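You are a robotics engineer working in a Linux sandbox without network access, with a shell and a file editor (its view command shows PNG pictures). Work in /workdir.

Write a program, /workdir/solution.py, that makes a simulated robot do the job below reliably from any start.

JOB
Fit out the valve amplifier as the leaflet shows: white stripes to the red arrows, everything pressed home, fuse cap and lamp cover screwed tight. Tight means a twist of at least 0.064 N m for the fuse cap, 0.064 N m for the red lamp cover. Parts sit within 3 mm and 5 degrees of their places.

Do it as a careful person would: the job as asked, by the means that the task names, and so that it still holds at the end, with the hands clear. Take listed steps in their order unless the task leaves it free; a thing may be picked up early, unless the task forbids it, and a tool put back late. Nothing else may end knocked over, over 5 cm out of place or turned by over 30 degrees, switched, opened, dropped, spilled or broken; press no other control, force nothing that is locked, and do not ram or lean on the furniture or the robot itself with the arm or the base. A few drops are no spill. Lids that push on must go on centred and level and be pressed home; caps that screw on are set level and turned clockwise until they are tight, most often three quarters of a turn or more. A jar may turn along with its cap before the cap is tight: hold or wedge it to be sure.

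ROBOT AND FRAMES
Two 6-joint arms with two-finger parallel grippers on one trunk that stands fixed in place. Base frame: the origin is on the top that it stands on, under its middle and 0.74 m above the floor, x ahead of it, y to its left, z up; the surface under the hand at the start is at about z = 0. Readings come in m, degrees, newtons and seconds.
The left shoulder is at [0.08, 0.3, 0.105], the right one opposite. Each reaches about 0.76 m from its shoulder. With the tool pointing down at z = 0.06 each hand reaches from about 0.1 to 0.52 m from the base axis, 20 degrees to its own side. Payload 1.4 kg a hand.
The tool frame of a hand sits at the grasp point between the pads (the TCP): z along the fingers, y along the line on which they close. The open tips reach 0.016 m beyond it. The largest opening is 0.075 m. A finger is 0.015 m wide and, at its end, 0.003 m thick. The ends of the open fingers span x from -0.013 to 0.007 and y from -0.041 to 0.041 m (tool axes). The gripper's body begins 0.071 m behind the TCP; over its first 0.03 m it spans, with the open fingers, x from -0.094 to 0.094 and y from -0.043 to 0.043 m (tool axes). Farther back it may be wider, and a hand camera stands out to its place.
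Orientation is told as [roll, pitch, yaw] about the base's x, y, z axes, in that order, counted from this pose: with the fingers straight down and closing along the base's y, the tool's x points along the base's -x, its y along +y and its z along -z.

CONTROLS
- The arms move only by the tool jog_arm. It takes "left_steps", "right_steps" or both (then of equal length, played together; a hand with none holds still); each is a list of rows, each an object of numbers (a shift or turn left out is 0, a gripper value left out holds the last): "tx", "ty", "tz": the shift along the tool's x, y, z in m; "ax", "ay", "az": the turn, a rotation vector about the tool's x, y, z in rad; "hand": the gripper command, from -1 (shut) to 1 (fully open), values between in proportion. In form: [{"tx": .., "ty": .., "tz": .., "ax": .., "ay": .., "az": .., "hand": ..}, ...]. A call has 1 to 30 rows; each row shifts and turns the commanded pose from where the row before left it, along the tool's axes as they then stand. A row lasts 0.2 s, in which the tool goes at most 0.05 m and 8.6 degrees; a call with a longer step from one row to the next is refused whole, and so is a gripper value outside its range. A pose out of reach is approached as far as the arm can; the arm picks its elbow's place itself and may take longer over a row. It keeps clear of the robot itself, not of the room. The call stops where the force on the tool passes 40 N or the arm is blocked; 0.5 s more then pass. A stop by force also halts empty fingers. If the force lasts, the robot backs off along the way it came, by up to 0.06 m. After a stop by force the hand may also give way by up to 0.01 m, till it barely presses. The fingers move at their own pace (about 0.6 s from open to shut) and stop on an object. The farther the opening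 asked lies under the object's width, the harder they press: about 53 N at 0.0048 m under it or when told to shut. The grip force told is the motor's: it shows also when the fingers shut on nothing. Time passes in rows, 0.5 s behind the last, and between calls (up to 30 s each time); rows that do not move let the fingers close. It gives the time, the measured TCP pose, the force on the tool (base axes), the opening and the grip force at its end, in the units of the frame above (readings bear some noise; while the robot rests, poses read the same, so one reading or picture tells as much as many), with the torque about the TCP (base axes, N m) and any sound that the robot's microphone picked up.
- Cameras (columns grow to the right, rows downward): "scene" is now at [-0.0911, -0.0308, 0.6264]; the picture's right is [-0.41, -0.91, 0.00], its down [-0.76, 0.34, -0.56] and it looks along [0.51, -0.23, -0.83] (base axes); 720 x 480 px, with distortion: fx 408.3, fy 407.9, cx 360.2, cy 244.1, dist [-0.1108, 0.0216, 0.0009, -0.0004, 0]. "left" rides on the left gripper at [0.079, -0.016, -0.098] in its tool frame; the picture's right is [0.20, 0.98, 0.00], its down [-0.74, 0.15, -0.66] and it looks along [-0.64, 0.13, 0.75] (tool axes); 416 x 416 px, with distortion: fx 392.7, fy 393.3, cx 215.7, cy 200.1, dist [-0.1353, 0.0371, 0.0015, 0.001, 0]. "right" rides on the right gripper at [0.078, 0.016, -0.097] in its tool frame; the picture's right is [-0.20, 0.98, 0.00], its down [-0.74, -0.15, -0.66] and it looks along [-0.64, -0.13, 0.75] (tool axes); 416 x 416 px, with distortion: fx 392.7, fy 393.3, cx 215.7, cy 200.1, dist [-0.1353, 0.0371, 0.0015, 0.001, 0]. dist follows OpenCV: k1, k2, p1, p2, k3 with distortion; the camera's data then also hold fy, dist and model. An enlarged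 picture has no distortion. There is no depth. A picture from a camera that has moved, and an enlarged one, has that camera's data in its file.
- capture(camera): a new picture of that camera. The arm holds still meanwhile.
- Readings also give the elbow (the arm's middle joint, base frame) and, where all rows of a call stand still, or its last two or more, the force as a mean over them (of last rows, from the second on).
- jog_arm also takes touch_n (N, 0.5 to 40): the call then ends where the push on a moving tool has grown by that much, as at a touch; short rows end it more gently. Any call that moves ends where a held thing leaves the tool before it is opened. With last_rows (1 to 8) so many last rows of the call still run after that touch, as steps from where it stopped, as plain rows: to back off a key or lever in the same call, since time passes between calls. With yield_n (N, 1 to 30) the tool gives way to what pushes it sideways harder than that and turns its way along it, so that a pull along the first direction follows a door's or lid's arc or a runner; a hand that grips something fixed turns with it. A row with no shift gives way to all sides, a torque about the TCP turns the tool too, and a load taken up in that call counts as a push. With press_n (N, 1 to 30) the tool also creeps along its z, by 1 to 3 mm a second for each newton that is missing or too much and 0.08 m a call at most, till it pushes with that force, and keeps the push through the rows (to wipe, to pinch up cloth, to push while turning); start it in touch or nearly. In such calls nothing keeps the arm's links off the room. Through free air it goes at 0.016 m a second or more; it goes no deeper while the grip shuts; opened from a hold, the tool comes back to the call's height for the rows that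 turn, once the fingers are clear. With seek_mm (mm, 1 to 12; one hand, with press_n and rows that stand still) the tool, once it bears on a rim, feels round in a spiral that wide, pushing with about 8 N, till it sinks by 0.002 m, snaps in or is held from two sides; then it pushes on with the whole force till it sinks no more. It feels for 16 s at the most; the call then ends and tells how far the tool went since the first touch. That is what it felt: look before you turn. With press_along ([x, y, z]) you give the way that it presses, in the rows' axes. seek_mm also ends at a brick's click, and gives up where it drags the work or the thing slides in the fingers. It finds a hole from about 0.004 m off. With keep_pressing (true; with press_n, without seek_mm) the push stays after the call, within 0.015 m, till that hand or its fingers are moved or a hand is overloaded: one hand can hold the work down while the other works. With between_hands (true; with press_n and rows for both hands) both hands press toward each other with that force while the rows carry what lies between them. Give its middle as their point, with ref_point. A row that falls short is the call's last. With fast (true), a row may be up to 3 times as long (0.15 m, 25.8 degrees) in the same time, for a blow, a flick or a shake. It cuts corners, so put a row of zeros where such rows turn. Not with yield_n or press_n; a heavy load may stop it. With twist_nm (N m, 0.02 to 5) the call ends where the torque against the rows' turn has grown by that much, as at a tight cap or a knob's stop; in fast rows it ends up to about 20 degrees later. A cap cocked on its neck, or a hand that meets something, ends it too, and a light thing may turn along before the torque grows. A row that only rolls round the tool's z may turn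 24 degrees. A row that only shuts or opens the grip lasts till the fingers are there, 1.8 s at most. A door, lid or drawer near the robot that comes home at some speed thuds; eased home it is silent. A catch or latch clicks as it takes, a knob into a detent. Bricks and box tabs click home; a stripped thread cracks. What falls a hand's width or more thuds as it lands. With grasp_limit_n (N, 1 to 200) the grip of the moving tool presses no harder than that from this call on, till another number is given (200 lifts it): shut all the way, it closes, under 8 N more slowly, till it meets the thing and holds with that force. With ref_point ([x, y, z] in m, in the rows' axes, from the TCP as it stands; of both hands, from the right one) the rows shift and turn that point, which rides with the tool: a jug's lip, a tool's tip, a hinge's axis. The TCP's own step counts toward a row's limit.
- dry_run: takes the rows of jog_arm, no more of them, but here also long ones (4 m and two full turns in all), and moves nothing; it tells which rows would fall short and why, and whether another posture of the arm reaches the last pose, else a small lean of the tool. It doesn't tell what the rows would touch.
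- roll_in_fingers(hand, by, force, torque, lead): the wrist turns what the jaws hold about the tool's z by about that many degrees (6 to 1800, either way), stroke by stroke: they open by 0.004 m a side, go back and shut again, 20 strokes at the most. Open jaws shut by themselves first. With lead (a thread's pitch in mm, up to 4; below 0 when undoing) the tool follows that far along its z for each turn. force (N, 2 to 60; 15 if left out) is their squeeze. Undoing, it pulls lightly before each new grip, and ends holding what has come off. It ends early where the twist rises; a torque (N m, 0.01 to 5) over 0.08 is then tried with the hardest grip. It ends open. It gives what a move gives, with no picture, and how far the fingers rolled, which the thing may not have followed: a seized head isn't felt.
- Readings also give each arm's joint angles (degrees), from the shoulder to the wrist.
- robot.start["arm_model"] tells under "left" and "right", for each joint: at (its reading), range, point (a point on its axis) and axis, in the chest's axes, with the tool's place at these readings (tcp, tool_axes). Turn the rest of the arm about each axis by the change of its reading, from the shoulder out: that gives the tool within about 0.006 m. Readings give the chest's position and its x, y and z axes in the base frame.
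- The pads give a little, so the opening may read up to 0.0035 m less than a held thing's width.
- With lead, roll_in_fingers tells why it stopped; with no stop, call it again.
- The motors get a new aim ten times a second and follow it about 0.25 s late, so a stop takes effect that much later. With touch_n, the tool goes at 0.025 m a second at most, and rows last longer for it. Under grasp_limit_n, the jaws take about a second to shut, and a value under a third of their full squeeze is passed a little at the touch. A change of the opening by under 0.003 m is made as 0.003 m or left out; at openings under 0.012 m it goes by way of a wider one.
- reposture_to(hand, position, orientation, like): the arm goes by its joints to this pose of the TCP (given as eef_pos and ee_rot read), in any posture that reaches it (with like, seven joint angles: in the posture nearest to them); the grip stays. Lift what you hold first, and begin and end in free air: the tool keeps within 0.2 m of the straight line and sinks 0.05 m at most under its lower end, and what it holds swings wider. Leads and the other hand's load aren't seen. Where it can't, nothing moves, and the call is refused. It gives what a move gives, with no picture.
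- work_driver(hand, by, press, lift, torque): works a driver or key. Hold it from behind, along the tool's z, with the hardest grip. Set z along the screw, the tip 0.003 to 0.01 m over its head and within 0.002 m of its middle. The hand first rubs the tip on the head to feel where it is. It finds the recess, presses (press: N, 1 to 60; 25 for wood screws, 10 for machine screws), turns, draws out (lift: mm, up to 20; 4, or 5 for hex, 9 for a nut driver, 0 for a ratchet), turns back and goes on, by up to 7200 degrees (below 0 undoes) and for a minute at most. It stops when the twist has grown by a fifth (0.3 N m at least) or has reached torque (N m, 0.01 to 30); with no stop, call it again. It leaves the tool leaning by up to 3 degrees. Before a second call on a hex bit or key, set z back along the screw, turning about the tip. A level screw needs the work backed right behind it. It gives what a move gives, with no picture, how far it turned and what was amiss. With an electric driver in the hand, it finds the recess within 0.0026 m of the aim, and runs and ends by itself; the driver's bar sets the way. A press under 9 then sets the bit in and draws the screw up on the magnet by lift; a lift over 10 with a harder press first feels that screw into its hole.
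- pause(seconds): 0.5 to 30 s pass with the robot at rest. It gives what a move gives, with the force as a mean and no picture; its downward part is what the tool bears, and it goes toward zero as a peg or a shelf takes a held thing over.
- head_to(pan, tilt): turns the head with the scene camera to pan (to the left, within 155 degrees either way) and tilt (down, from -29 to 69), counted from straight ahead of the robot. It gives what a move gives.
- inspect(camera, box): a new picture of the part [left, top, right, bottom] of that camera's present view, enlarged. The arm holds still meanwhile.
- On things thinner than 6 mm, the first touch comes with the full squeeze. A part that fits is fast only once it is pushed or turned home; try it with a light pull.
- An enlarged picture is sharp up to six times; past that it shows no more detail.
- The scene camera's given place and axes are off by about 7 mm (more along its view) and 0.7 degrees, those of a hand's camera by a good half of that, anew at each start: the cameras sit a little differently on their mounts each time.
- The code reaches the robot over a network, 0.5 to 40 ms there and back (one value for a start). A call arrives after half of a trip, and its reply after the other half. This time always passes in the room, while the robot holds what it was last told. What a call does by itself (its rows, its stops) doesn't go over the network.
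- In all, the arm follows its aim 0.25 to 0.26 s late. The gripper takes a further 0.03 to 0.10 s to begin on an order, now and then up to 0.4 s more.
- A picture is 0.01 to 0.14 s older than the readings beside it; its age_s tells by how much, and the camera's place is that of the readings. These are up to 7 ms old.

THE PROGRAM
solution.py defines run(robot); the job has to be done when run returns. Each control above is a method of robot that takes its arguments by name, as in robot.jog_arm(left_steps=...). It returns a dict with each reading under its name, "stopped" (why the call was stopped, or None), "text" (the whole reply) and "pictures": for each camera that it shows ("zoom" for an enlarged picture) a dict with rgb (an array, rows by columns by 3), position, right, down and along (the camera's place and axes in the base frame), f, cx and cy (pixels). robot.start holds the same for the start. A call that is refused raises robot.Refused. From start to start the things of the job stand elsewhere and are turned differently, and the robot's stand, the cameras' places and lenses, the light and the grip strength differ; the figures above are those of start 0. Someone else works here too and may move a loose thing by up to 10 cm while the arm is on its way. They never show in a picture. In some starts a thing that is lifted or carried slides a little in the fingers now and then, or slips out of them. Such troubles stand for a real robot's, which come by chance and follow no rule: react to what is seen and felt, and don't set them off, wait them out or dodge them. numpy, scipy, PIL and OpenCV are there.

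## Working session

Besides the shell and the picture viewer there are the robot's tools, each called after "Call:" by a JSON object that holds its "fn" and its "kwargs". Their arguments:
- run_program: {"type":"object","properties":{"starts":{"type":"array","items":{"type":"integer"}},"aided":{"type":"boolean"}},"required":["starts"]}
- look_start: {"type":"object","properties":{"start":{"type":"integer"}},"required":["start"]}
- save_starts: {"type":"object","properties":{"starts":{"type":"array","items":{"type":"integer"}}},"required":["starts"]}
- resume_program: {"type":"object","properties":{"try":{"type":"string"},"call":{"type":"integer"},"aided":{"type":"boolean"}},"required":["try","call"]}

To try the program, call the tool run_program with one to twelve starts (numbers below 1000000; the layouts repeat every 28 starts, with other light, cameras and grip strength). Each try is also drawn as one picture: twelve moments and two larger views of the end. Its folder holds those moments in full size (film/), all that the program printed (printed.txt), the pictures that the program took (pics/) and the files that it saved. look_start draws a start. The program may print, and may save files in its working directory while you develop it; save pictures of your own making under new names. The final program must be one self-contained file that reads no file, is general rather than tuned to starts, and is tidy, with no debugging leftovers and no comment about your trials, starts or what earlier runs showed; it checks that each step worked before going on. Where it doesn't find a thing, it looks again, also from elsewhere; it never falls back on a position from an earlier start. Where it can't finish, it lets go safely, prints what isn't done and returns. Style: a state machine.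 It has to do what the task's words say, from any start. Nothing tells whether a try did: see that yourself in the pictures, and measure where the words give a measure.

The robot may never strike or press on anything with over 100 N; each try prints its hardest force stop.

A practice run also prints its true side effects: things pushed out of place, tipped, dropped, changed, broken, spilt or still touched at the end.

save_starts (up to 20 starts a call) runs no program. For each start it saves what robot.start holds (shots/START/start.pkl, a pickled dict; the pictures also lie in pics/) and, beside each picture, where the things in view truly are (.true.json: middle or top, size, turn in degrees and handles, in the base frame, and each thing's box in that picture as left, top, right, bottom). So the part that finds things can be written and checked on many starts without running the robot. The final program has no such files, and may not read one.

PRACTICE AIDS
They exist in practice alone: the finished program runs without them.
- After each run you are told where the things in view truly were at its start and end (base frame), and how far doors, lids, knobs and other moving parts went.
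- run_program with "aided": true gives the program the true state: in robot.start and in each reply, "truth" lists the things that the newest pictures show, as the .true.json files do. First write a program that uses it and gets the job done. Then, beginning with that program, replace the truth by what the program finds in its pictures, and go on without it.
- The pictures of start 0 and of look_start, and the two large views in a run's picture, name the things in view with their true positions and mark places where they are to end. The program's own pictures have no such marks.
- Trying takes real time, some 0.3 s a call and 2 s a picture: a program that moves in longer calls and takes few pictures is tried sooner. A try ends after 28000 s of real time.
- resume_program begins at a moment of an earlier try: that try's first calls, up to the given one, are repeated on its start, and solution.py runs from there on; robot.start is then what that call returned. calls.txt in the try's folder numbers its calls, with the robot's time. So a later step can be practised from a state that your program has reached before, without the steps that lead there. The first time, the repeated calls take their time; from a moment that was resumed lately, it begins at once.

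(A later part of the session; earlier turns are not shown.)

```bash
cd /workdir; cat src/85_hands.py
```

```text
# ----------------------------------------------------------------------------
# Taking parts, putting them down and fitting them
# ----------------------------------------------------------------------------

SCREWING_SQUEEZE, TIGHT_TWIST, THREAD_ANGLE = 40.0, 0.17, 3.1 * 360 * DEG
LIGHT_PUSH, PUSHES_IN_HAND, PUSHES_ON_TOP = 2.0, (9, 18, 23), (18, 25, 30, 34)
TRIES_ASIDE = (0.0, 0.0, 0.6, -0.6, 0.0)


class Hands:
    """The work of the hand that holds a part."""

    def __init__(self, rig, bench, arms, eyes):
        self.rig, self.bench, self.arms, self.eyes = rig, bench, arms, eyes
        self.opening, self.width = FULL_OPENING, 0.0

    def settle_at(self, tool):
        """Glides to a pose; where the arm comes to rest too far off it, it draws back a little and comes again, better aimed."""
        rig, side, aside = self.rig, self.arms.side, 0 * UP
        lead, back = rig.lead_toward(side, tool), 0.008 * unit(rig.tool(side)[:3, 3] - tool[:3, 3])
        rig.glide(side, tool, 0.06, lead)
        for _ in range(3):
            miss = rig.tool(side)[:3, 3] - tool[:3, 3]
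            aside = np.clip(aside - miss / 2, -0.004, 0.004)
            joints = joints_for(side, shifted(tool, aside + np.outer((1, 1, 0.4, 0), back)))
            if np.linalg.norm(miss) < 0.002 or np.isnan(joints).any():
                return
            rig.jog(side, joints + np.outer((0, 0, 1, 1), lead))

    def ease_to(self, tool):
        self.rig.glide(self.arms.side, tool, 0.04, self.rig.lead_toward(self.arms.side, tool))

    def come_to(self, pick):
        """Brings the open hand from just short of a hold into it."""
        rig, side = self.rig, pick.side
        self.opening = pick.opening
        if abs(rig.aim[side] - pick.opening) > 0.002:
            rig.set_fingers(side, pick.opening)
        rig.glide(side, shifted(pick.tool, 0.7 * pick.way))
        self.settle_at(pick.tool)

    def take(self, part, pick):
        rig, arms, side = self.rig, self.arms, pick.side
        self.come_to(pick)
        rig.set_fingers(side, 0.0)
        grip, height = pinched(part.kind, inverse(rig.tool(side)) @ part.frame)
        self.width = rig.width(side)
        narrowest = 2 * part.kind.radius_at(height + np.array([-0.006, 0.006])).min() - 0.0037
        if not max(narrowest, 0.6 * part.kind.radius) < self.width < pick.opening - 0.003:
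            raise Mistaken(f"the fingers did not close on the {part.kind.name}")
        arms.held, arms.grip, part.handled, rig.heard = part, grip, True, ""

    def holds(self):
        return self.arms.held is not None and self.rig.width(self.arms.side) > 0.6 * self.width

    def make_sure_of_hold(self):
        if not self.holds():
            raise Trouble(f"the {self.arms.held.kind.name} has slipped out of the fingers")

    def foot(self):
        return apply(self.rig.tool(self.arms.side), self.arms.grip[:3, 3])

    def push(self, force):
        return self.rig.push(self.arms.side, self.arms.grip[:3, 3], force)

    def lift(self, straight):
        """Draws the part straight up by so much, or else takes the best way into the clear; it is let go if it is stuck."""
        rig, side, part, start = self.rig, self.arms.side, self.arms.held, self.foot()[2]
        tool = rig.tool(side)
        way = straight * UP if straight else way_off(rig.calibration, self.arms.router(side, self.width), tool, HOVER)[0]
        rig.glide(side, shifted(tool, way), 0.06)
        if self.foot()[2] < start + straight - 0.012 and self.push(-PUSHES_IN_HAND[-1]) < start + 0.006:
            self.arms.follow()
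            self.let_go()
            raise Stuck(f"the {part.kind.name} is stuck")
        self.arms.follow()
        self.make_sure_of_hold()
        part.seat = None

    def let_go(self):
        rig, arms, part = self.rig, self.arms, self.arms.held
        rig.ease(arms.side)
        rig.set_fingers(arms.side, self.opening)
        arms.held = None
        self.back_off(part)

    def back_off(self, part):
        rig, side = self.rig, self.arms.side
        tool = rig.tool(side)
        way, _ = way_from(rig.calibration, self.bench, part, side, self.opening, tool)
        rig.glide(side, shifted(tool, way))

    def put_back(self, pick):
        """Returns what the hand holds to where it was taken."""
        if np.linalg.norm(self.rig.tool(pick.side)[:3, 3] - pick.tool[:3, 3]) > 0.05:
            self.arms.travel(pick.side, joints_for(pick.side, shifted(pick.tool, pick.way)))
        self.ease_to(pick.tool)
        self.arms.follow()
        self.let_go()

    def lookouts(self, place, frame):
        """Tool poses from which to aim at a place: right over it, or first drawn back if the part would hide it."""
        arms, calibration = self.arms, self.rig.calibration
        over = shifted(frame, place.lift * UP) @ inverse(arms.grip)
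        if isinstance(place, (Hole, Seat)) and over[2, 0] > 0.45:
            tools = shifted(over, np.array([[0.0], [0.02]]) * UP - (0.026 + arms.held.kind.radius) * unit(over[:3, 0] * (1, 1, 0)))
            yield from tools[room_for(calibration, arms.router(arms.side, self.width), tools) > 0.005][:1]
        yield over

    def aim(self, place, frame, level=None):
        """Looks at the held part and its place; returns the pose in which it is to end there."""
        bench, part, foot = self.bench, self.arms.held, frame[:3, 3]
        self.make_sure_of_hold()
        if isinstance(place, Rest):
            sight = self.eyes.look_in_hand(level=level)
            if isinstance(place, Hole):
                self.eyes.find_rack(sight, 0.002 if level is None else 0.004)
                self.arms.follow()
                foot = bench.hole_near(foot)
        else:
            post = np.array([*foot[:2], DECK_Z])
            sight = self.eyes.look_in_hand(post + 0.01 * np.vstack([circle(4), 2.5 * UP]), level)
            if place.holder:
                foot = foot + self.eyes.find_holder(sight, place.holder, post) - post
        keyed = isinstance(place, Seat) and part.kind.stripe
        return along_axis(frame[:3, 2], foot, (frame if keyed else part.frame)[:3, 0])

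    def line_up(self, place, frame):
        """Moves the part until it shows right over its place; returns the pose in which it is to end."""
        rig, arms = self.rig, self.arms
        for _ in range(3):
            frame = self.aim(place, frame)
            column = shifted(frame @ inverse(arms.grip), np.linspace(place.lift, 0, 4)[:, None] * UP)
            step = step_between(rig.tool(arms.side), column[0])
            room = room_for(rig.calibration, empty_hand(arms.side, self.width, self.bench.obstacles([arms.held])), column)
            if room.min() < -0.0015 or np.linalg.norm(step[3:]) > 30 * DEG:
                raise Trouble(f"the {arms.held.kind.name} sits too differently in the fingers")
            if np.linalg.norm(step[:3]) < 0.005 and np.linalg.norm(step[3:]) < 5 * DEG:
                break
            rig.glide(arms.side, column[0], lead=rig.lead_toward(arms.side, column[0]))
        return frame

    def tool_at(self, frame, height):
        """The tool's pose with the part over its own, and its foot so high."""
        return shifted(frame, (height - frame[2, 3]) * UP) @ inverse(self.arms.grip)

    def lower_in(self, place, frame):
        """Lowers the part past each ledge from a hover just over it, stirring it where it is held up; returns whether it is down.

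        What goes over something is always stirred on the last ledge, as that is too low to be told by the height alone.
        """
        rig, arms = self.rig, self.arms
        for ledge, floor in zip(place.ledges, [*np.add(place.ledges[1:], 0.004), frame[2, 3]]):
            descent = Descent(rig, arms.side, arms.grip[:3, 3], self.tool_at(frame, ledge + 0.004))
            descent.hover_at(descent.target, place.play / 2)
            height, past = descent.feel_down(ledge, floor), max(ledge - 0.005, floor + 0.002)
            for anyway in (ledge == place.ledges[-1] < place.rim, False):
                if (anyway or height > past) and not rig.latches():
                    height = self.stir(frame, height, 0.001 + 3 * place.play)
            if height > past or rig.latches():
                return rig.latches() != 0
        return True

    def stir(self, frame, height, radius):
        """Draws the foot to and fro through its place in ever new directions, under a light push; returns how high it then is."""
        side, foot, middle = self.arms.side, self.arms.grip[:3, 3], self.tool_at(frame, height)
        ways = np.repeat(circle(16)[7 * np.arange(9) % 16], 3, axis=0) * np.resize([0.4, 1, 1], 27)[:, None]
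        self.rig.jog(side, [bent(side, joints_for(side, shifted(middle, radius * way)), foot, LIGHT_PUSH * (0.5 * way - 1.5 * UP))
                            for way in [*ways, 0 * UP]])
        return self.push(4 * LIGHT_PUSH)

    def slanted(self, place, frame, way, tilt, along, height):
        """The tool's pose with the part leaning by a share of the slant, and its foot so far along a way and so high."""
        turn = Rotation.from_rotvec(tilt * np.copysign(place.slant, place.slide) * np.cross(UP, way)).as_matrix()
        return pose(turn @ frame[:3, :3], np.append(frame[:2, 3], height) + along * way) @ inverse(self.arms.grip)

    def slides(self, place, frame):
        """The ways along which the arm has room to slide the part in; best are those in the arm's own plane."""
        arms, reach = self.arms, abs(place.slide)
        across = link_frames(arms.side, joints_for(arms.side, self.tool_at(frame, place.rim)))[0][:3, 1]
        router = empty_hand(arms.side, self.width, self.bench.obstacles([arms.held]))
        for line in (np.cross(UP, across), across) if reach else ():
            ways = [way for way in (line, -line) if room_for(self.rig.calibration, router, np.array(
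                [self.slanted(place, frame, way, 1, along, place.rim + up) for along, up in ((-reach, 0.015), (reach / 2, -0.003))])).min() > 0.002]
            if ways:
                return ways
        return []

    def slide_in(self, place, frame, way):
        """Draws the leaning part over the rim until its edge catches in the hole, and rights it; returns whether it is in."""
        rig, side, foot, reach = self.rig, self.arms.side, self.arms.grip[:3, 3], abs(place.slide)

        def posture(tilt, along, height, force=0 * UP):
            return bent(side, joints_for(side, self.slanted(place, frame, way, tilt, along * reach, height)), foot, force)

        top = place.rim + 0.003 + 1.5 * reach * np.sin(place.slant)
        rig.jog(side, [posture(0, 0, top + 0.003), posture(0.5, -0.5, top + 0.005)])
        descent = Descent(rig, side, foot, self.slanted(place, frame, way, 1, -reach, top))
        descent.hover_at(descent.target, reach / 3)
        rig.jog(side, descent.lead + [posture(1, -1, (top + place.rim) / 2), posture(1, -1, place.rim - 0.001),
                                      posture(1, -1, place.rim - 0.001, -LIGHT_PUSH / 2 * UP)])
        touch = min(self.foot()[2], place.rim + 0.002) - 0.001
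        drawing = [posture(1, 1.4 * share - 1, touch, LIGHT_PUSH * (share * way - UP)) for share in (0.25, 0.5, 0.75, 1)]
        righting = [posture(tilt, 0.4, touch - 0.002 * (1 - tilt), LIGHT_PUSH * (way - UP)) for tilt in (0.8, 0.6, 0.4, 0.2, 0, 0)]
        rig.jog(side, descent.lead * (1, 0, 0, 0, 1, 1) + (drawing + righting))
        height = self.push(2 * LIGHT_PUSH)
        if height > max(touch - 0.0028, place.rim - 0.005):
            return False
        rig.glide(side, shifted(rig.tool(side), min(frame[2, 3] - height - 0.001, -0.002) * UP), 0.025)
        return self.foot()[2] < max(touch - 0.0055, frame[2, 3] + 0.003)

    def touch_rim(self, place, frame):
        """Sets the part down on the rim beside the hole, to learn how high its foot is; returns whether it has met the rim."""
        rig, side = self.rig, self.arms.side
        beside_hole = shifted(frame, 2 * place.slide * unit(rig.tool(side)[:3, 1] * (1, 1, 0)))
        descent = Descent(rig, side, self.arms.grip[:3, 3], self.tool_at(beside_hole, place.rim + 0.008))
        descent.hover_at(descent.target, 0.001)
        return descent.feel_down(place.rim, place.rim - 0.011) > place.rim - 0.008

    def feed_in(self, place, frame):
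        """Gets the part into its place in light touches, with a new look after each miss; returns its pose there."""
        self.rig.heard = ""
        for attempt, aside in enumerate(TRIES_ASIDE):
            ways = self.slides(place, frame)
            if ways:
                way = ways[attempt % len(ways)]
                is_down = self.slide_in(place, shifted(frame, aside * place.slide * np.cross(UP, ways[0])), way)
            else:
                is_down = self.lower_in(place, frame)
            if is_down and (isinstance(place, Hole) or np.linalg.norm((self.foot() - frame[:3, 3])[:2]) < 0.007):
                return frame
            on_rim = self.foot()[2] > place.rim - 0.004
            if not on_rim and ways:
                self.lift(place.rim + 0.012 - self.foot()[2])
                on_rim = self.touch_rim(place, frame)
            if not on_rim:
                self.lift(place.rim + 0.012 - self.foot()[2])
            frame = self.aim(place, frame, place.rim if on_rim else None)
        raise Trouble(f"the {self.arms.held.kind.name} does not go in")

    def put_down(self, rest, frame):
        arms, part = self.arms, self.arms.held
        if isinstance(rest, Hole):
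            frame = self.feed_in(rest, self.line_up(rest, frame))
        else:
            try:
                frame = self.line_up(rest, frame)
            except Mistaken:
                part.handled = part.oriented = False
            self.ease_to(shifted(frame, -0.0015 * UP) @ inverse(arms.grip))
        self.make_sure_of_hold()
        arms.follow()
        part.move_to(frame[:3, 3], frame[:3, 2])
        part.examined = part.handled and frame[2, 2] > 0.99
        self.let_go()

    def press_home(self, seat):
        """Pushes the part till it snaps in, as hard as fingers and wrist allow; or lightly to its level, if it does not snap."""
        rig, arms = self.rig, self.arms
        if seat.snaps:
            for force in np.unique(np.minimum(PUSHES_IN_HAND, rig.most_push(arms.side, arms.grip[:3, 3]))):
                if not rig.latches():
                    self.push(force)
            if rig.latches() < 0:
                raise Trouble(f"the {seat.kind.name} has loosened what is under it")
        elif not any(self.foot()[2] < seat.level + 0.002 or self.push(force) < seat.level + 0.003 for force in (5, 10)):
            raise Trouble(f"the {seat.kind.name} does not go home")

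    def insert(self, seat, frame):
        part = self.arms.held
        frame = self.line_up(seat, frame)
        if part.kind.stripe and not part.stripe_seen:
            raise Trouble(f"the stripe of the {part.kind.name} does not show")
        frame = self.feed_in(seat, frame)
        part.seat = seat
        self.press_home(seat)
        part.frame = frame
        self.let_go()
        part.frame = shifted(frame, -seat.drop * UP)

    def press_on_top(self, part, pick):
        """Pushes a part that is in its seat with the fingertips, ever harder, till it snaps."""
        rig, side, tips = self.rig, pick.side, TIP_Z * UP
        rig.heard, self.opening, above = "", pick.opening, shifted(pick.tool, 0.006 * UP)
        rig.glide(side, shifted(above, 0.007 * UP))
        descent = Descent(rig, side, tips, above)
        descent.hover_at(above, 0.001)
        descent.sink(0.009)
        is_there = rig.push(side, tips, 9) > part.point(part.kind.length)[2] - 0.007
        for force in PUSHES_ON_TOP:
            if is_there and rig.latches() < 1:
                rig.push(side, tips, force)
        rig.ease(side)
        rig.glide(side, shifted(rig.tool(side), 0.008 * UP))
        self.back_off(part)
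        if not is_there:
            raise Mistaken(f"no {part.kind.name} is under the fingertips")

    def twist_after(self, side, postures):
        """Turns what the fingers hold; returns the torque that this takes, which is endless where they skid round it."""
        try:
            self.rig.jog(side, postures, fast=True)
        except Trouble:
            if "left the tool" in str(self.rig.reply["stopped"]):
                return np.inf
            raise
        return self.rig.twist(side)

    def screw_tight(self, part, pick, arc):
        """Turns a cap clockwise in strokes along an arc of tool poses, till its thread is used up and it is tight twice running.

        The twist that counts as tight is the one asked for and the friction of the wrist on top.
        """
        rig, side = self.rig, pick.side
        ahead, back = joints_for(side, shifted(arc, -0.003 * UP)), joints_for(side, arc)
        self.come_to(pick)
        turned, twists, stretches = 0.0, [], np.array_split(np.arange(len(arc))[::-2][::-1], 1 + len(arc) // 12)
        while turned < 2 * THREAD_ANGLE:
            rig.set_fingers(side, 0.0, SCREWING_SQUEEZE)
            if rig.width(side) < 0.0135:
                raise Mistaken(f"no {part.kind.name} is between the fingers")
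            twists.append(max([self.twist_after(side, ahead[rows]) for rows in stretches]))
            turned += (len(arc) - 1) * ARC_STEP
            rig.set_fingers(side, pick.opening)
            if turned > THREAD_ANGLE and min(twists[-2:]) > TIGHT_TWIST:
                return self.back_off(part)
            rig.jog(side, np.concatenate([back[::-3], back[[0, 0]]]), fast=True)
        raise Trouble(f"the {part.kind.name} does not get tight")
```

```bash
cd /workdir; cat src/90_job.py
```

```text
# ----------------------------------------------------------------------------
# The job
# ----------------------------------------------------------------------------

MOST_SETBACKS, MOST_SETBACKS_OF_SEAT, MOST_LEGS = 60, 12, 110
MOST_STRIPE_ERROR = 4 * DEG


class State(enum.Enum):
    """Each state is worked by the job's method of that name, which returns the next state."""

    PREPARE = "prepare"
    CHECK_CHASSIS = "check_chassis"
    SURVEY = "survey"
    SEARCH = "search"
    CHOOSE = "choose"
    APPROACH = "approach"
    GRASP = "grasp"
    CARRY = "carry"
    SET_DOWN = "set_down"
    INSERT = "insert"
    CONFIRM = "confirm"
    LOOK_AGAIN = "look_again"
    PRESS = "press"
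    SCREW = "screw"
    RECOVER = "recover"
    FINISH = "finish"
    DONE = "done"


class Job:
    def __init__(self, robot):
        self.rig, self.seats = Rig(robot), leaflet_seats()
        self.bench = self.arms = self.eyes = self.hands = None
        self.seat = self.part = self.plan = self.pick = self.place = self.frame = self.goal = None
        self.may_seat = self.calibrated = False
        self.failed_in = self.trouble = self.lost = None
        self.setbacks = self.setbacks_when_checked = self.legs = self.rack_tries = self.seat_tries = 0

    def run(self):
        state = State.PREPARE
        while state is not State.DONE:
            try:
                state = getattr(self, state.value)()
            except Trouble as trouble:
                print(f"{state.value}: {trouble}")
                self.setbacks, self.trouble = self.setbacks + 1, trouble
                if state is not State.RECOVER:
                    self.failed_in = state
                state = State.RECOVER if self.setbacks < MOST_SETBACKS else State.FINISH

    def future_solids(self, seats):
        return [solid for seat in seats if not seat.done for solid in Part(seat.kind, seat.frame(self.bench.chassis)).solids()]

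    def plan_for(self, part, seat):
        return Plan(self.rig.calibration, self.bench, part, [seat], self.future_solids(self.seats))

    # Getting to know the bench

    def prepare(self):
        rig = self.rig
        place = find_chassis(rig.lenses["scene"])
        for y in (0.0, -0.3, 0.3):
            place = place or find_chassis(rig.turn_head(np.array([0.35, y, 0.0])))
        if place is None:
            print("The chassis is nowhere to be seen.")
            return State.FINISH
        rig.calibration.place_chassis(*place)
        self.bench = Bench(rig.calibration.chassis)
        self.arms = Arms(rig, self.bench)
        self.eyes = Eyes(rig, self.bench, self.arms)
        self.hands = Hands(rig, self.bench, self.arms, self.eyes)
        self.arms.park_both()
        self.eyes.calibrate()
        self.calibrated = True
        return State.SURVEY

    def check_chassis(self):
        self.setbacks_when_checked = self.setbacks
        self.arms.park_both()
        self.eyes.check_chassis()
        return State.CHOOSE

    def survey(self):
        self.check_chassis()
        self.eyes.survey()
        return State.SEARCH

    def search(self):
        """Looks for missing parts. One that was lost at its seat and shows nowhere may be cocked there, and will be felt for."""
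        if any(self.bench.missing(seat.kind) for seat in self.seats if not seat.done) and self.eyes.search():
            return State.SEARCH
        if self.lost and self.bench.missing(self.lost.kind):
            self.bench.parts.append(self.lost)
            self.lost.seat.redone = True
        self.lost = None
        return State.CHOOSE

    # Choosing what to do next

    def choose(self):
        open_seats = [seat for seat in self.seats if not seat.done]
        due = [seat for seat in open_seats if seat.step == open_seats[0].step and seat.setbacks < MOST_SETBACKS_OF_SEAT]
        if not due or self.legs > MOST_LEGS:
            return State.FINISH
        if self.setbacks >= self.setbacks_when_checked + 2:
            return State.CHECK_CHASSIS
        self.seat = min(due, key=lambda seat: (self.bench.part_in(seat) is None, seat.setbacks // 2))
        self.part = self.bench.part_in(self.seat)
        if self.part and self.part.fitted:
            return State.PRESS if self.seat.snaps else State.SCREW
        for part in self.bench.loose():
            if part.sure and not part.safe and self.gets_shut_in(part) and self.move_aside(part):
                return State.APPROACH
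        parts = [self.part] if self.part else [part for part in self.bench.loose(self.seat.kind) if not part.seat]
        choices = []
        for part in parts:
            plan = self.plan_for(part, self.seat)
            pick = plan.pick(True, self.rig)
            if pick and pick.cost < HOPELESS:
                choices.append((pick.cost + part.setbacks + 5 * (not part.sure), plan, pick))
        if not any(part.sure for part in parts) and (not choices or self.seat.setbacks % 4 == 2):
            self.seat.setbacks += 3
            return State.SURVEY
        if choices:
            _, self.plan, self.pick = min(choices, key=lambda choice: choice[0])
            self.part, self.may_seat = self.plan.part, True
            return State.APPROACH
        for thing in (self.seat, *parts):
            thing.setbacks += 1
        near = [(min(np.linalg.norm(other.middle - part.middle) for part in parts), other) for other in self.bench.loose()]
        for distance, other in sorted(near, key=lambda entry: entry[0]):
            if 0 < distance < 0.12 and self.move_aside(other):
                return State.APPROACH
        return State.CHOOSE

    def gets_shut_in(self, part):
        """Whether the parts that are fitted before this one would leave no good hold on it; it is asked only once."""
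        own = [seat for seat in self.seats if seat.kind is part.kind and not seat.done]
        part.safe = True
        if not own:
            return False
        before = self.future_solids([seat for seat in self.seats if seat.step <= own[0].step and own != [seat]])
        if gaps(before, part.middle[None] + 0.05 * UP, 0.09, floor=False) > 0.05:
            return False
        ways = Reaches(self.rig.calibration, self.bench.obstacles([part]) + before, part, [rest_of(part)[0]], grasps_of(part.kind), 0.3)
        return ways.cost.min(initial=np.inf) > 1.1

    def move_aside(self, part):
        """Plans to bring a part to a good rest before its turn; returns whether that can be done."""
        self.plan = self.plan_for(part, min((seat for seat in self.seats if seat.kind is part.kind), key=lambda seat: seat.done))
        self.part, self.may_seat = part, False
        self.pick = self.plan.pick(False, self.rig)
        return self.pick is not None and self.pick.cost < HOPELESS

    # One leg of a part's way

    def approach(self):
        """Looks at the part from just short of the hold, until the best hold is the one that the hand is at."""
        rig, arms, part = self.rig, self.arms, self.part
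        self.legs += 1
        for looks in range(1, 8):
            self.goal = self.pick.side, joints_for(self.pick.side, self.pick.tool)
            hovers = part.examined and (part.oriented or part.kind is not SHIELD)
            if not hovers:
                self.eyes.examine(part)
                part.setbacks += part.kind is SHIELD and not part.oriented
            else:
                hover = shifted(self.pick.tool, self.pick.way)
                arms.travel(self.pick.side, joints_for(self.pick.side, hover), self.pick.opening)
                self.eyes.check(part)
            self.pick = self.plan.pick(self.may_seat, rig, max(looks - 1, 1))
            if self.pick is None:
                raise Trouble(f"there is no hold on the {part.kind.name}")
            step = step_between(rig.tool(arms.side), shifted(self.pick.tool, self.pick.way))
            if hovers and self.pick.side == arms.side and np.linalg.norm(step[:3]) < 0.02 and np.linalg.norm(step[3:]) < 20 * DEG:
                return State.GRASP
        raise Trouble(f"no hold on the {part.kind.name} stays good")

    def grasp(self):
        self.hands.take(self.part, self.pick)
        self.hands.lift(self.part.depth)
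        self.eyes.look_in_hand()
        self.rack_tries, self.seat_tries = 2, (2 * self.part.stripe_seen if self.part.kind.stripe else 3) * self.may_seat
        return State.CARRY

    def carry(self):
        arms = self.arms
        puts = self.plan.puts(arms.side, self.pick.opening, arms.grip, self.seat_tries > 0, self.rack_tries > 0)
        for self.place, self.frame in itertools.islice(puts, 12):
            self.goal = arms.side, joints_for(arms.side, self.frame @ inverse(arms.grip))
            for tool in self.hands.lookouts(self.place, self.frame):
                if arms.can_reach(joints_for(arms.side, tool)):
                    if isinstance(self.place, Hole):
                        self.eyes.look_at_rack(self.goal[1])
                        self.hands.make_sure_of_hold()
                    arms.travel(arms.side, joints_for(arms.side, tool))
                    return State.SET_DOWN if isinstance(self.place, Rest) else State.INSERT
        self.hands.put_back(self.pick)
        raise Trouble(f"there is no place for the {self.part.kind.name} as it was held")

    def set_down(self):
        self.hands.put_down(self.place, self.frame)
        return State.CHOOSE

    def insert(self):
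        self.hands.insert(self.seat, self.frame)
        return State.CONFIRM

    # Making a part fast in its seat

    def confirm(self):
        """Sees whether the part sits as it should. One that is still to be pressed home will also be felt for."""
        self.goal, seen = None, self.eyes.find_seated(self.part)
        return self.accept(seen) if seen or self.seat.snaps or self.seat.redone else State.LOOK_AGAIN

    def look_again(self):
        self.eyes.view(self.part)
        seen = self.eyes.find_seated(self.part)
        if seen is None:
            raise Mistaken(f"the {self.part.kind.name} does not show in its seat")
        return self.accept(seen)

    def accept(self, seen):
        """Leaves the part in its seat, unless it shows with its stripe off the arrow."""
        part, seat = self.part, self.seat
        if seen and seen.stripe_seen and not seat.redone:
            if abs(heading((inverse(seat.frame(self.bench.chassis)) @ seen.frame)[:3, 0])) > MOST_STRIPE_ERROR:
                part.frame, part.fitted, seat.redone = along_axis(UP, part.frame[:3, 3], seen.frame[:3, 0]), False, True
                raise Trouble(f"the stripe of the {part.kind.name} is off the arrow")
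        part.fitted, seat.done = True, self.rig.latches() > 0 if seat.snaps else part.kind not in SCREWED
        return State.CHOOSE

    def hover_at(self, pick):
        """Brings the hand to just short of a hold on the seated part; returns how far that shows from where it was expected."""
        part = self.part
        if pick is None:
            raise Trouble(f"there is no room to make the {part.kind.name} fast")
        part.shunned.append((pick.side, joints_for(pick.side, pick.tool)))
        self.arms.travel(pick.side, joints_for(pick.side, shifted(pick.tool, pick.way)), pick.opening)
        seen = self.eyes.find_seated(part)
        shift = (seen.middle - part.middle) * (1, 1, 0) if seen else 0 * UP
        pick.tool = shifted(pick.tool, shift)
        return shift

    def press(self):
        pick = pressing_hold(self.rig.calibration, self.bench, self.part)
        self.hover_at(pick)
        self.hands.press_on_top(self.part, pick)
        if self.rig.latches() < 1:
            self.part.fitted = False
            raise Trouble(f"the {self.part.kind.name} does not snap home")
        return State.CONFIRM

    def screw(self):
        pick, arc = turning_hold(self.rig.calibration, self.bench, self.part)
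        shift = self.hover_at(pick)
        self.hands.screw_tight(self.part, pick, shifted(arc, shift))
        self.seat.done = True
        return State.CHOOSE

    # When something has not worked

    def recover(self):
        hands, part = self.hands, self.part
        for side in SIDES:
            self.rig.relax(side)
        if not self.calibrated:
            return State.PREPARE if self.setbacks < 3 else State.FINISH
        if self.failed_in in (State.CHECK_CHASSIS, State.SURVEY, State.SEARCH, State.CHOOSE):
            return State.CHOOSE
        if self.goal:
            part.shunned.append(self.goal)
        part.setbacks += 1
        self.seat.setbacks += self.may_seat or part.seat is self.seat
        self.goal = None
        if hands.holds() and self.failed_in is not State.GRASP:
            return self.carry_on()
        if hands.holds():
            if isinstance(self.trouble, Mistaken):
                part.handled = part.oriented = False
            hands.put_back(self.pick)
            part.examined = False
            return State.SEARCH
        state = self.account_for(part)
        if self.failed_in not in (State.APPROACH, State.CONFIRM, State.LOOK_AGAIN):
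            self.rig.set_fingers(self.arms.side, max(hands.opening, self.rig.width(self.arms.side)))
            hands.back_off(part)
        return state

    def account_for(self, part):
        """Settles what has become of the part, which is not in the hand after a setback; returns the next state."""
        seat, slipped = self.seat, self.arms.held is not None
        stuck, missed = isinstance(self.trouble, Stuck), isinstance(self.trouble, Mistaken) and part.seat is seat
        if slipped:
            self.arms.follow()
            self.arms.held = None
        home = shifted(seat.frame(self.bench.chassis), -seat.drop * UP)
        at_seat = part.kind is seat.kind and np.linalg.norm((part.frame - home)[:2, 3]) < 0.01
        state = State.SEARCH
        if stuck and at_seat and self.failed_in is State.GRASP:
            part.fitted, seat.done = True, part.kind not in SCREWED
        elif at_seat and (slipped or stuck or missed and part.fitted):
            part.seat, part.frame, part.fitted, state = seat, home, False, State.LOOK_AGAIN
        elif (slipped or missed) and part in self.bench.parts:
            self.eyes.give_up(part)
            self.lost = part if self.failed_in is State.LOOK_AGAIN else None
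        part.examined = part.seat is not None
        return state

    def carry_on(self):
        """Takes the held part off the place where it has failed, to try there anew or somewhere else."""
        failed_in, self.failed_in = self.failed_in, State.CARRY
        if failed_in in (State.SET_DOWN, State.INSERT):
            self.rack_tries -= failed_in is State.SET_DOWN
            self.seat_tries -= failed_in is State.INSERT
            self.hands.lift(max(self.frame[2, 3] + self.place.lift - self.hands.foot()[2], 0.002))
            if failed_in is State.INSERT and self.part.kind is SHIELD and self.rig.latches() < 0:
                self.rig.heard, self.seat_tries = "", 0
                next(seat for seat in self.seats if seat.place == self.seat.place).done = False
        return State.CARRY

    def finish(self):
        try:
            if self.hands and self.hands.holds():
                self.seat_tries = self.rack_tries = 0
                self.carry()
                self.set_down()
            if self.arms:
                self.arms.park_both()
        except Trouble as trouble:
            print(f"finish: {trouble}")
        for seat in self.seats:
            if not seat.done:
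                print(f"Not done: step {seat.step}, a {seat.kind.name}.")
        return State.DONE


def run(robot):
    Job(robot).run()
```

```bash
cd /workdir; cat src/50_parts.py
```

```text
# ----------------------------------------------------------------------------
# The parts and the bench
# ----------------------------------------------------------------------------

@dataclass(eq=False)
class Kind:
    """A sort of part, round about its z, with the foot at z = 0. The tables are in mm.

    body:     (height, radius) along its outside
    look:     (height, radius, colour) along the surface that shows, each colour for the stretch up to there
    mark:     colour and height of the patch by which it is spotted
    holds:    the heights at which it can be pinched
    stripe:   the heights between which its white stripe lies
    """

    name: str
    count: int
    body: list
    look: list
    mark: tuple
    holds: tuple
    stripe: tuple = None

    def __post_init__(self):
        self.heights, self.radii = np.array(self.body).T * MM
        self.length, self.radius = self.heights[-1], self.radii.max()
        self.least = 0.42 if self.stripe else 0.5 if self.length > 0.05 else 0.55

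    def radius_at(self, height):
        return np.interp(height, self.heights, self.radii)


def valve(name, count, colour, base_top, glass, plates, holds):
    """A valve: pins, a striped base, and clear glass with grey plates and a silvered dome inside."""
    low, high, radius = plates
    top = glass[-1][0]
    look = [(2, 0, None), (2, 9.8, None), (14, 9.8, "grey" if colour == "black" else None), (14, 14, colour), (base_top, 14, colour),
            (base_top, 5, None), (low, 5, None), (low, radius, "grey"), (high, radius, "grey"), (high, 5, "grey"), (top - 9, 5, None),
            (top - 9, 10, None), (top - 4, 8, "grey"), (top - 2, 0, "grey"), (base_top, 14, None)]
    look += [(height, width - 0.4, "glass") for height, width in glass]
    return Kind(name, count, [(0, 10), (13.9, 10), (14, 14.2), (base_top, 14.2)] + glass, look, (colour, 24), holds,
                (17, base_top - 2))


TALL = valve("tall valve", 2, "black", 33, [(37, 16), (90, 16), (97, 12), (100, 5)], (43, 81, 10.5), (52, 66, 80))
RECTIFIER = valve("rectifier valve", 1, "red", 36, [(78, 19), (96, 13), (106, 12.5), (112, 5)], (47, 92, 9.5), (26, 76, 103))
SHORT = valve("short valve", 3, "brown", 33, [(35, 13.6), (67, 13.6), (73, 10), (76, 4)], (43, 58, 9.5), (25, 46, 58))
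CAPACITOR = Kind("blue capacitor", 2, [(0, 10), (13.9, 10), (14, 14.2), (27.9, 14.2), (28, 17), (80, 17), (82, 15)],
                 [(2, 0, None), (2, 9.8, None), (14, 9.8, None), (14, 14.2, "black"), (28, 14.2, "black"), (28, 16, "blue"),
                  (29, 17, "blue"), (80, 17, "blue"), (82, 15, "blue"), (82, 13.5, "blue"), (82, 0, "metal")], ("blue", 55),
                 (42, 56, 70), (16, 26))
SHIELD = Kind("valve shield", 3, [(0, 17.5), (68, 17.2), (70, 15.5)],
              [(68, 0, None), (68, 16.3, "grey"), (0, 16.5, "inside"), (0, 17.5, "steel"), (68, 17.2, "steel"), (70, 15.5, "steel"),
               (70, 7.5, "steel"), (70, 0, "inside")], ("pale", 35), (22, 40, 56))
KNOB = Kind("cream knob", 4, [(0, 11.5), (2.9, 11.5), (3, 9.6), (17, 8.3)],
            [(9, 0, None), (9, 3, None), (0, 3, None), (0, 11.5, "cream"), (3, 11.5, "cream"), (3, 9.6, "cream"),
             (16, 8.4, "cream"), (17, 7.6, "cream"), (17, 0, "cream")], ("cream", 10), (9, 12))
COVER = Kind("red lamp cover", 1, [(0, 10), (10, 10), (14, 8.3), (19, 7.8), (23, 5.3), (25, 1)],
             [(20, 0, None), (20, 7, "dark"), (0, 7, "dark"), (0, 9.8, "red"), (10, 9.6, "red"), (14, 8.2, "red"),
              (19, 7.7, "red"), (22, 6.2, "red"), (24, 3.8, "red"), (25, 0, "red")], ("red", 12), (7, 16))
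CAP = Kind("fuse cap", 1, [(0, 10), (18, 10)],
           [(15, 0, None), (15, 7, "black"), (0, 7, "black"), (0, 9.7, "black"), (16, 9.5, "black"), (18, 8, "black"), (18, 0, "black")],
           ("black", 9), (9, 13))
BULB = Kind("pilot bulb", 1, [(0, 4.3), (12, 4.3), (22, 4.6), (26, 2)],
            [(0, 0, None), (0, 4.3, "brass"), (12, 4.3, "brass"), (14, 4.6, "cream"), (22, 4.6, "cream"), (24.8, 3.2, "cream"),
             (26, 0, "cream")], ("cream", 20), (19,))
FUSE = Kind("white fuse", 1, [(0, 3), (32, 3)],
            [(0, 0, None), (0, 3.1, "grey"), (6, 3.1, "grey"), (6, 2.9, None), (26, 2.9, "pale"), (26, 3.1, None), (32, 3.1, "grey"),
             (32, 0, "grey")], ("pale", 22), (27,))
KINDS = [CAPACITOR, SHORT, RECTIFIER, COVER, KNOB, SHIELD, BULB, TALL, CAP, FUSE]
STANDERS, SCREWED = (KNOB, CAP, BULB, FUSE), (CAP, COVER)

FUSE_IN_STAND = Kind("fuse in its stand", 1, [(0, 9), (12, 9), (12.1, 3), (32, 3)],
                     [(0, 9, None), (12, 9, "dark"), (12, 4, "dark"), (12, 2.9, None), (26, 2.9, "pale"), (26, 3.1, None),
                      (32, 3.1, "grey"), (32, 0, "grey")], None, ())
FUSE_POST = Kind("fuse holder", 1, [(0, 9.5), (24, 6.6)],
                 [(0, 9.5, None), (17.5, 9.5, "black"), (17.5, 6.6, "black"), (23, 6.6, None), (24, 6.2, "steel"), (24, 3.5, "steel"),
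                  (24, 0, "black")], None, ())
LAMP_POST = Kind("lamp holder", 1, [(0, 9.5), (12, 6.5)],
                 [(0, 9.5, None), (6, 9.5, "steel"), (6, 6.5, "steel"), (12, 6.5, "steel"), (12, 0, "steel")], None, ())
SOCKET = Kind("valve socket", 8, [(0, 15.8), (3.5, 15.8)], [], None, ())
SHAFT = Kind("knob shaft", 4, [(0, 5.5), (13, 3)], [], None, ())

STRIPE_ANGLES = np.arange(180) * 2 * DEG


def resting_frame(foot, axis):
    """A frame for a part that has just been found: the raised stripe of a lying valve is mostly to one side."""
    return along_axis(axis, foot, (-1, 0, 0) if abs(axis[2]) > 0.8 else np.cross(UP, axis))


@dataclass(eq=False)
class Part:
    """A part; the x of its frame points to where its stripe is or most likely is.

    It is fitted if it is to stay in the seat that it is in.
    """

    kind: Kind
    frame: np.ndarray
    quality: float = 0.0
    seat: "Seat" = None
    fitted: bool = False
    oriented: bool = False
    examined: bool = False
    handled: bool = False
    safe: bool = False
    setbacks: int = 0
    shunned: list = field(default_factory=list)
    stripe_seen: bool = False
    no_stripe: np.ndarray = field(default_factory=lambda: np.zeros(len(STRIPE_ANGLES), bool))

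    def point(self, height):
        return self.frame[:3, 3] + np.multiply.outer(height, self.frame[:3, 2])

    @property
    def middle(self):
        return self.point(self.kind.length / 2)

    @property
    def stands(self):
        return abs(self.frame[2, 2]) > 0.8

    def move_to(self, foot, axis):
        """Takes a new pose and keeps the spin, unless the part is turned end for end."""
        if axis @ self.frame[:3, 2] > 0:
            self.frame = along_axis(axis, foot, self.frame[:3, 0])
        else:
            self.frame, self.stripe_seen, self.no_stripe = resting_frame(foot, axis), False, np.zeros_like(self.no_stripe)

    @property
    def sure(self):
        return self.handled or self.quality > self.kind.least

    @property
    def in_rack(self):
        return bool(self.kind.stripe) and self.stands and abs(self.frame[2, 3] - RACK_FOOT) < 0.006

    @property
    def in_stand(self):
        return self.kind is FUSE and self.stands and abs(self.frame[2, 3] - TRAY_TOP) < 0.003

    @property
    def depth(self):
        """How far it has to be drawn straight up to come free."""
        return self.seat.rim - self.seat.level + 0.011 if self.seat else 0.025 * (self.in_rack or self.in_stand)

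    def dislike(self, side, joints):
        """A cost for postures near those in which something has gone wrong with this part."""
        return sum(2.5 * np.exp(-(sweep(joints, bad) / 3) ** 2) for arm, bad in self.shunned if arm == side)

    def corners(self):
        return np.concatenate([solid.corners() for solid in self.solids()])

    def solids(self):
        kind = self.kind
        if kind.stripe:
            return [cylinder(self.frame, 0.0142, 0.002, 0.04), cylinder(self.frame, kind.radius, 0.028, kind.length)]
        return [cylinder(self.frame, kind.radius, 0, kind.length)]

    def spheres(self):
        """Spheres (x, y, z, radius) that fill the part, in its own frame."""
        kind, spheres = self.kind, []
        ball = min(kind.radius / 2, 0.006)
        for height in np.linspace(ball, kind.length - ball, 2 + int(kind.length / 0.022)):
            out = max(kind.radius_at(height) - ball, 0)
            spheres += [(out * x, out * y, height, ball) for x, y, _ in circle(6)]
        return np.array(spheres)


DECK_MIDDLE, DECK_HALF = (0.004, -0.002), (0.095, 0.19)
FUSE_HOLDER, LAMP_HOLDER = (-0.0637, -0.086), (-0.0637, -0.148)
RACK_HALF, RACK_TOP, RACK_FOOT = (0.124, 0.062), 0.022, 0.008
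RACK_HOLES = [(x, y) for x in (-0.093, -0.031, 0.031, 0.093) for y in (-0.031, 0.031)]
TRAY_HALF, TRAY_TOP = (0.124, 0.07), 0.008
FUSE_STANDS, STAND_TOP = [(-0.092, 0.04), (-0.092, -0.006)], 0.02
LEAFLET_LEAN, LEAFLET_HEIGHT, LEAFLET_HALF = 30 * DEG, 0.305, 0.21
MAT = (-0.405, -0.5), (0.375, 0.55)


def on_mat(site, points, border=0.0):
    flat = apply(inverse(site), points)[..., :2]
    return np.all((flat > np.add(MAT[0], border)) & (flat < np.subtract(MAT[1], border)), -1)


def beside(frame, half, points):
    """How far points lie beside a board."""
    return np.linalg.norm(np.maximum(abs(apply(inverse(frame), points)[..., :2]) - half, 0), axis=-1)


class Bench:
    """The chassis, what stands round it, and the parts that are known.

    The site is where the chassis was first seen. The deck counts as ground once a part has been lost.
    """

    def __init__(self, chassis):
        self.site, self.chassis, self.parts, self.has_lost = chassis, chassis, [], False
        self.rack, self.tray = chassis @ flat_pose(0.02, 0.288, 0), chassis @ flat_pose(0.02, -0.3, 0)
        self.leaflet = chassis @ flat_pose(0.18, -0.002, 0)

    @property
    def deck(self):
        return self.chassis @ flat_pose(*DECK_MIDDLE, 0)

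    def move_chassis(self, chassis):
        """Takes a better pose of the chassis, and with it of what is so far only known by it."""
        change, self.site, self.chassis = chassis @ inverse(self.site), chassis, chassis
        self.rack, self.tray, self.leaflet = change @ self.rack, change @ self.tray, change @ self.leaflet

    def push_chassis(self, chassis):
        """Takes the pose to which the chassis has been pushed, with all that is on it."""
        for part in self.parts:
            if beside(self.deck, DECK_HALF, part.middle) == 0 and part.middle[2] > DECK_Z:
                part.frame = chassis @ inverse(self.chassis) @ part.frame
        self.chassis = chassis

    def fixtures(self):
        """What both hides things and stands in the way."""
        chassis = self.chassis
        sheet = self.leaflet @ pose(axis_turn(1, LEAFLET_LEAN))
        return trunk_solids() + [
            box(self.deck, (-DECK_HALF[0], -DECK_HALF[1], -0.1), (*DECK_HALF, DECK_Z)),
            box(chassis, (0.042, -0.181, 0), (0.087, -0.093, 0.124)), box(chassis, (0.042, 0.131, 0), (0.091, 0.184, 0.105)),
            cylinder(chassis, 0.0095, 0, 0.075, FUSE_HOLDER), cylinder(chassis, 0.0066, 0, 0.081, FUSE_HOLDER),
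            cylinder(chassis, 0.0095, 0, 0.0625, LAMP_HOLDER), cylinder(chassis, 0.0066, 0, 0.069, LAMP_HOLDER),
            box(self.rack, (-RACK_HALF[0], -RACK_HALF[1], -0.1), (*RACK_HALF, RACK_TOP)),
            box(self.tray, (-TRAY_HALF[0], -TRAY_HALF[1], -0.1), (*TRAY_HALF, TRAY_TOP)),
            box(sheet, (0, -LEAFLET_HALF, 0), (0.004, LEAFLET_HALF, LEAFLET_HEIGHT)),
            cylinder(self.site, 0.095, -0.1, 0.03, (0.095, 0.505))]

    def obstacles(self, without=()):
        site = self.site
        room = [box(site, (-1, MAT[0][1] - 0.2, 0), (1, MAT[0][1] - 0.005, 1.5)), box(site, (MAT[1][0], -1, 0), (0.6, 1.5, 1.5)),
                box(self.leaflet, (0.06, -LEAFLET_HALF, 0), (0.2, LEAFLET_HALF, 0.1)),
                box(site, (0.1, 0.68, 0), (0.4, 1.2, 0.28)), cylinder(site, 0.06, 0, 0.075, (0.095, 0.505))]
        room += [cylinder(self.chassis, 0.003, 0, 0.069, shaft) for shaft in SHAFTS]
        room += [cylinder(self.tray, 0.009, 0, STAND_TOP, stand) for stand in FUSE_STANDS]
        return self.fixtures() + room + [solid for part in self.parts if part not in without for solid in part.solids()]

    def missing(self, kind):
        return kind.count - sum(part.kind is kind and part.sure for part in self.parts)

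    def loose(self, kind=None):
        return [part for part in self.parts if not part.fitted and kind in (None, part.kind)]

    def part_in(self, seat):
        return next((part for part in self.parts if part.seat is seat), None)

    def move_rack(self, rack):
        for part in self.parts:
            if part.in_rack:
                part.frame = rack @ inverse(self.rack) @ part.frame
        self.rack = rack

    def ground(self, sight, pixels):
        """Where the rays of these pixels meet the ground."""
        places = sight.picture.on_level(pixels, 0.001)
        for frame, half, top in ((self.tray, TRAY_HALF, TRAY_TOP), (self.rack, RACK_HALF, RACK_TOP)):
            above = sight.picture.on_level(pixels, top + 0.001)
            inside = [np.all(abs(apply(inverse(frame), points)[:, :2]) < np.add(half, 0.002), 1) for points in (above, places)]
            places = np.where(np.any(inside, 0)[:, None], above, places)
        above = sight.picture.on_level(pixels, DECK_Z + 0.001)
        return np.where(self.has_lost & (beside(self.deck, DECK_HALF, above) == 0)[:, None], above, places)

    def ground_cells(self):
        """Points just above all the open ground."""
        cells = apply(self.site, level_grid(*np.transpose(MAT), 0.008, 0.015).reshape(-1, 3))
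        cells[:, 2] += np.minimum(self.level_at(cells), DECK_Z if self.has_lost else RACK_TOP)
        return cells[(gaps(self.fixtures(), cells[:, None], 0.005, floor=False) > 0) & (self.chance_of_parts(cells) > 0)]

    def chance_of_parts(self, points):
        """How likely a part is to be at these places: within an arm's reach, and hardly behind the leaflet."""
        reach = np.min([np.linalg.norm(points - arm_root(side), axis=1) for side in SIDES], 0)
        chance = (reach < 0.72) * on_mat(self.site, points, 0.015) * np.interp(points[:, 0], (0.03, 0.12), (0.0, 1.0))
        return chance * np.where(self.is_open(points), 1.0, 0.1)

    def is_open(self, points):
        """Whether these places lie over the mat, and not over the leaflet's foot."""
        flat = apply(inverse(self.leaflet), points)
        return on_mat(self.site, points) & ((flat[..., 0] < 0) | (abs(flat[..., 1]) > LEAFLET_HALF))

    def level_at(self, points):
        """The height of the mat, the tray, the rack or the deck at these places."""
        boards = ((self.tray, TRAY_HALF, TRAY_TOP), (self.rack, RACK_HALF, RACK_TOP), (self.deck, DECK_HALF, DECK_Z))
        return np.max([top * (beside(frame, half, points) == 0) for frame, half, top in boards], 0)

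    def hole_near(self, point):
        """The bottom of the rack's nearest hole."""
        holes = apply(self.rack, np.insert(RACK_HOLES, 2, RACK_FOOT, axis=1))
        return holes[np.argmin(np.linalg.norm(holes - point, axis=1))]

    def stood(self, kind, place, upright=True):
        """The foot and axis of a part that stands at that place."""
        ground = self.level_at(place)
        ground = RACK_FOOT if kind.stripe and upright and ground == RACK_TOP else ground
        return np.array([*place[:2], ground if upright else ground + kind.length]), UP if upright else -UP

    def rested(self, part, way=1):
        """The foot and axis with which a part rests that is about as it is thought to be, or else the other way round."""
        axis = way * part.frame[:3, 2]
        if part.seat:
            return part.frame[:3, 3], UP
        return self.stood(part.kind, part.middle, axis[2] > 0) if part.stands else self.laid(part.kind, part.middle, heading(axis))

    def laid(self, kind, middles, headings):
        """Feet and axes of a part that has come to lie at these places, maybe with one end up on the tray."""
        level = np.stack([np.cos(headings), np.sin(headings), 0 * headings], -1)
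        along = np.union1d(kind.heights, np.linspace(0, kind.length, 9)) - kind.length / 2
        radii = kind.radius_at(along + kind.length / 2)
        off = beside(self.tray, TRAY_HALF, middles[..., None, :] + along[:, None] * level[..., None, :])
        on_tray = np.where(off < radii, TRAY_TOP + np.sqrt(np.maximum(radii ** 2 - off ** 2, 0)), 0)
        ground = self.level_at(middles)[..., None]
        least = np.maximum(radii + ground * (ground > TRAY_TOP), on_tray)
        rises = np.arange(-12, 13) * DEG * (1 if kind.length > 0.03 else 0.42)
        middle_z = (least[..., None, :] - rises[:, None] * along).max(-1)
        rise = rises[np.argmin(middle_z + 1e-4 * abs(rises), -1)]
        axes = unit(level + rise[..., None] * UP)
        return middles * (1, 1, 0) + middle_z.min(-1)[..., None] * UP - axes * kind.length / 2, axes


@dataclass(eq=False)
class Seat:
    """A place on the chassis, in the leaflet's step.

    A part's foot has to pass the ledges, of which the first is the rim, finds its way in from as far off as the play,
    and is let go at the level, from where it may still drop. The camera sees both best when the foot is
    as high as the view over the rim. Where there is a slide, the part is slid in aslant from so far off;
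    it is below zero if the part has the hole.
    """

    step: int
    kind: Kind
    place: tuple
    ledges: tuple
    level: float
    play: float
    snaps: bool = False
    holder: Kind = None
    view: float = 0.012
    drop: float = 0.0
    slide: float = 0.0
    slant: float = 12 * DEG
    done: bool = False
    redone: bool = False
    setbacks: int = 0

    @property
    def rim(self):
        return self.ledges[0]

    @property
    def lift(self):
        return self.rim - self.level + self.view

    def frame(self, chassis):
        return chassis @ flat_pose(*self.place, np.pi, self.level)


def leaflet_seats():
    sockets = [(2, TALL, BACK_SOCKETS[0]), (2, TALL, BACK_SOCKETS[1]), (2, RECTIFIER, BACK_SOCKETS[2])]
    sockets += [(3, CAPACITOR, place) for place in FRONT_SOCKETS[3:]] + [(4, SHORT, place) for place in FRONT_SOCKETS[:3]]
    seats = [Seat(step, kind, place, (SOCKET_Z,), 0.045, 0.0013, True, SOCKET) for step, kind, place in sockets]
    seats += [Seat(5, SHIELD, place, (0.045 + SHORT.length, 0.078, SOCKET_Z), 0.055, 0.0013, True) for place in FRONT_SOCKETS[:3]]
    seats += [Seat(6, FUSE, FUSE_HOLDER, (0.081,), 0.063, 0.0005, holder=FUSE_POST, view=0.018, drop=0.006, slide=0.0022),
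              Seat(6, BULB, LAMP_HOLDER, (0.069,), 0.06, 0.0007, holder=LAMP_POST, view=0.022, drop=0.003, slide=0.0022),
              Seat(7, CAP, FUSE_HOLDER, (0.09, 0.082), 0.078, 0.0007, holder=FUSE_POST, view=0.018),
              Seat(7, COVER, LAMP_HOLDER, (0.083, 0.07), 0.066, 0.0007, holder=LAMP_POST, view=0.018)]
    return seats + [Seat(8, KNOB, place, (0.0685,), 0.059, 0.001, True, SHAFT, slide=-0.0022) for place in SHAFTS]
```

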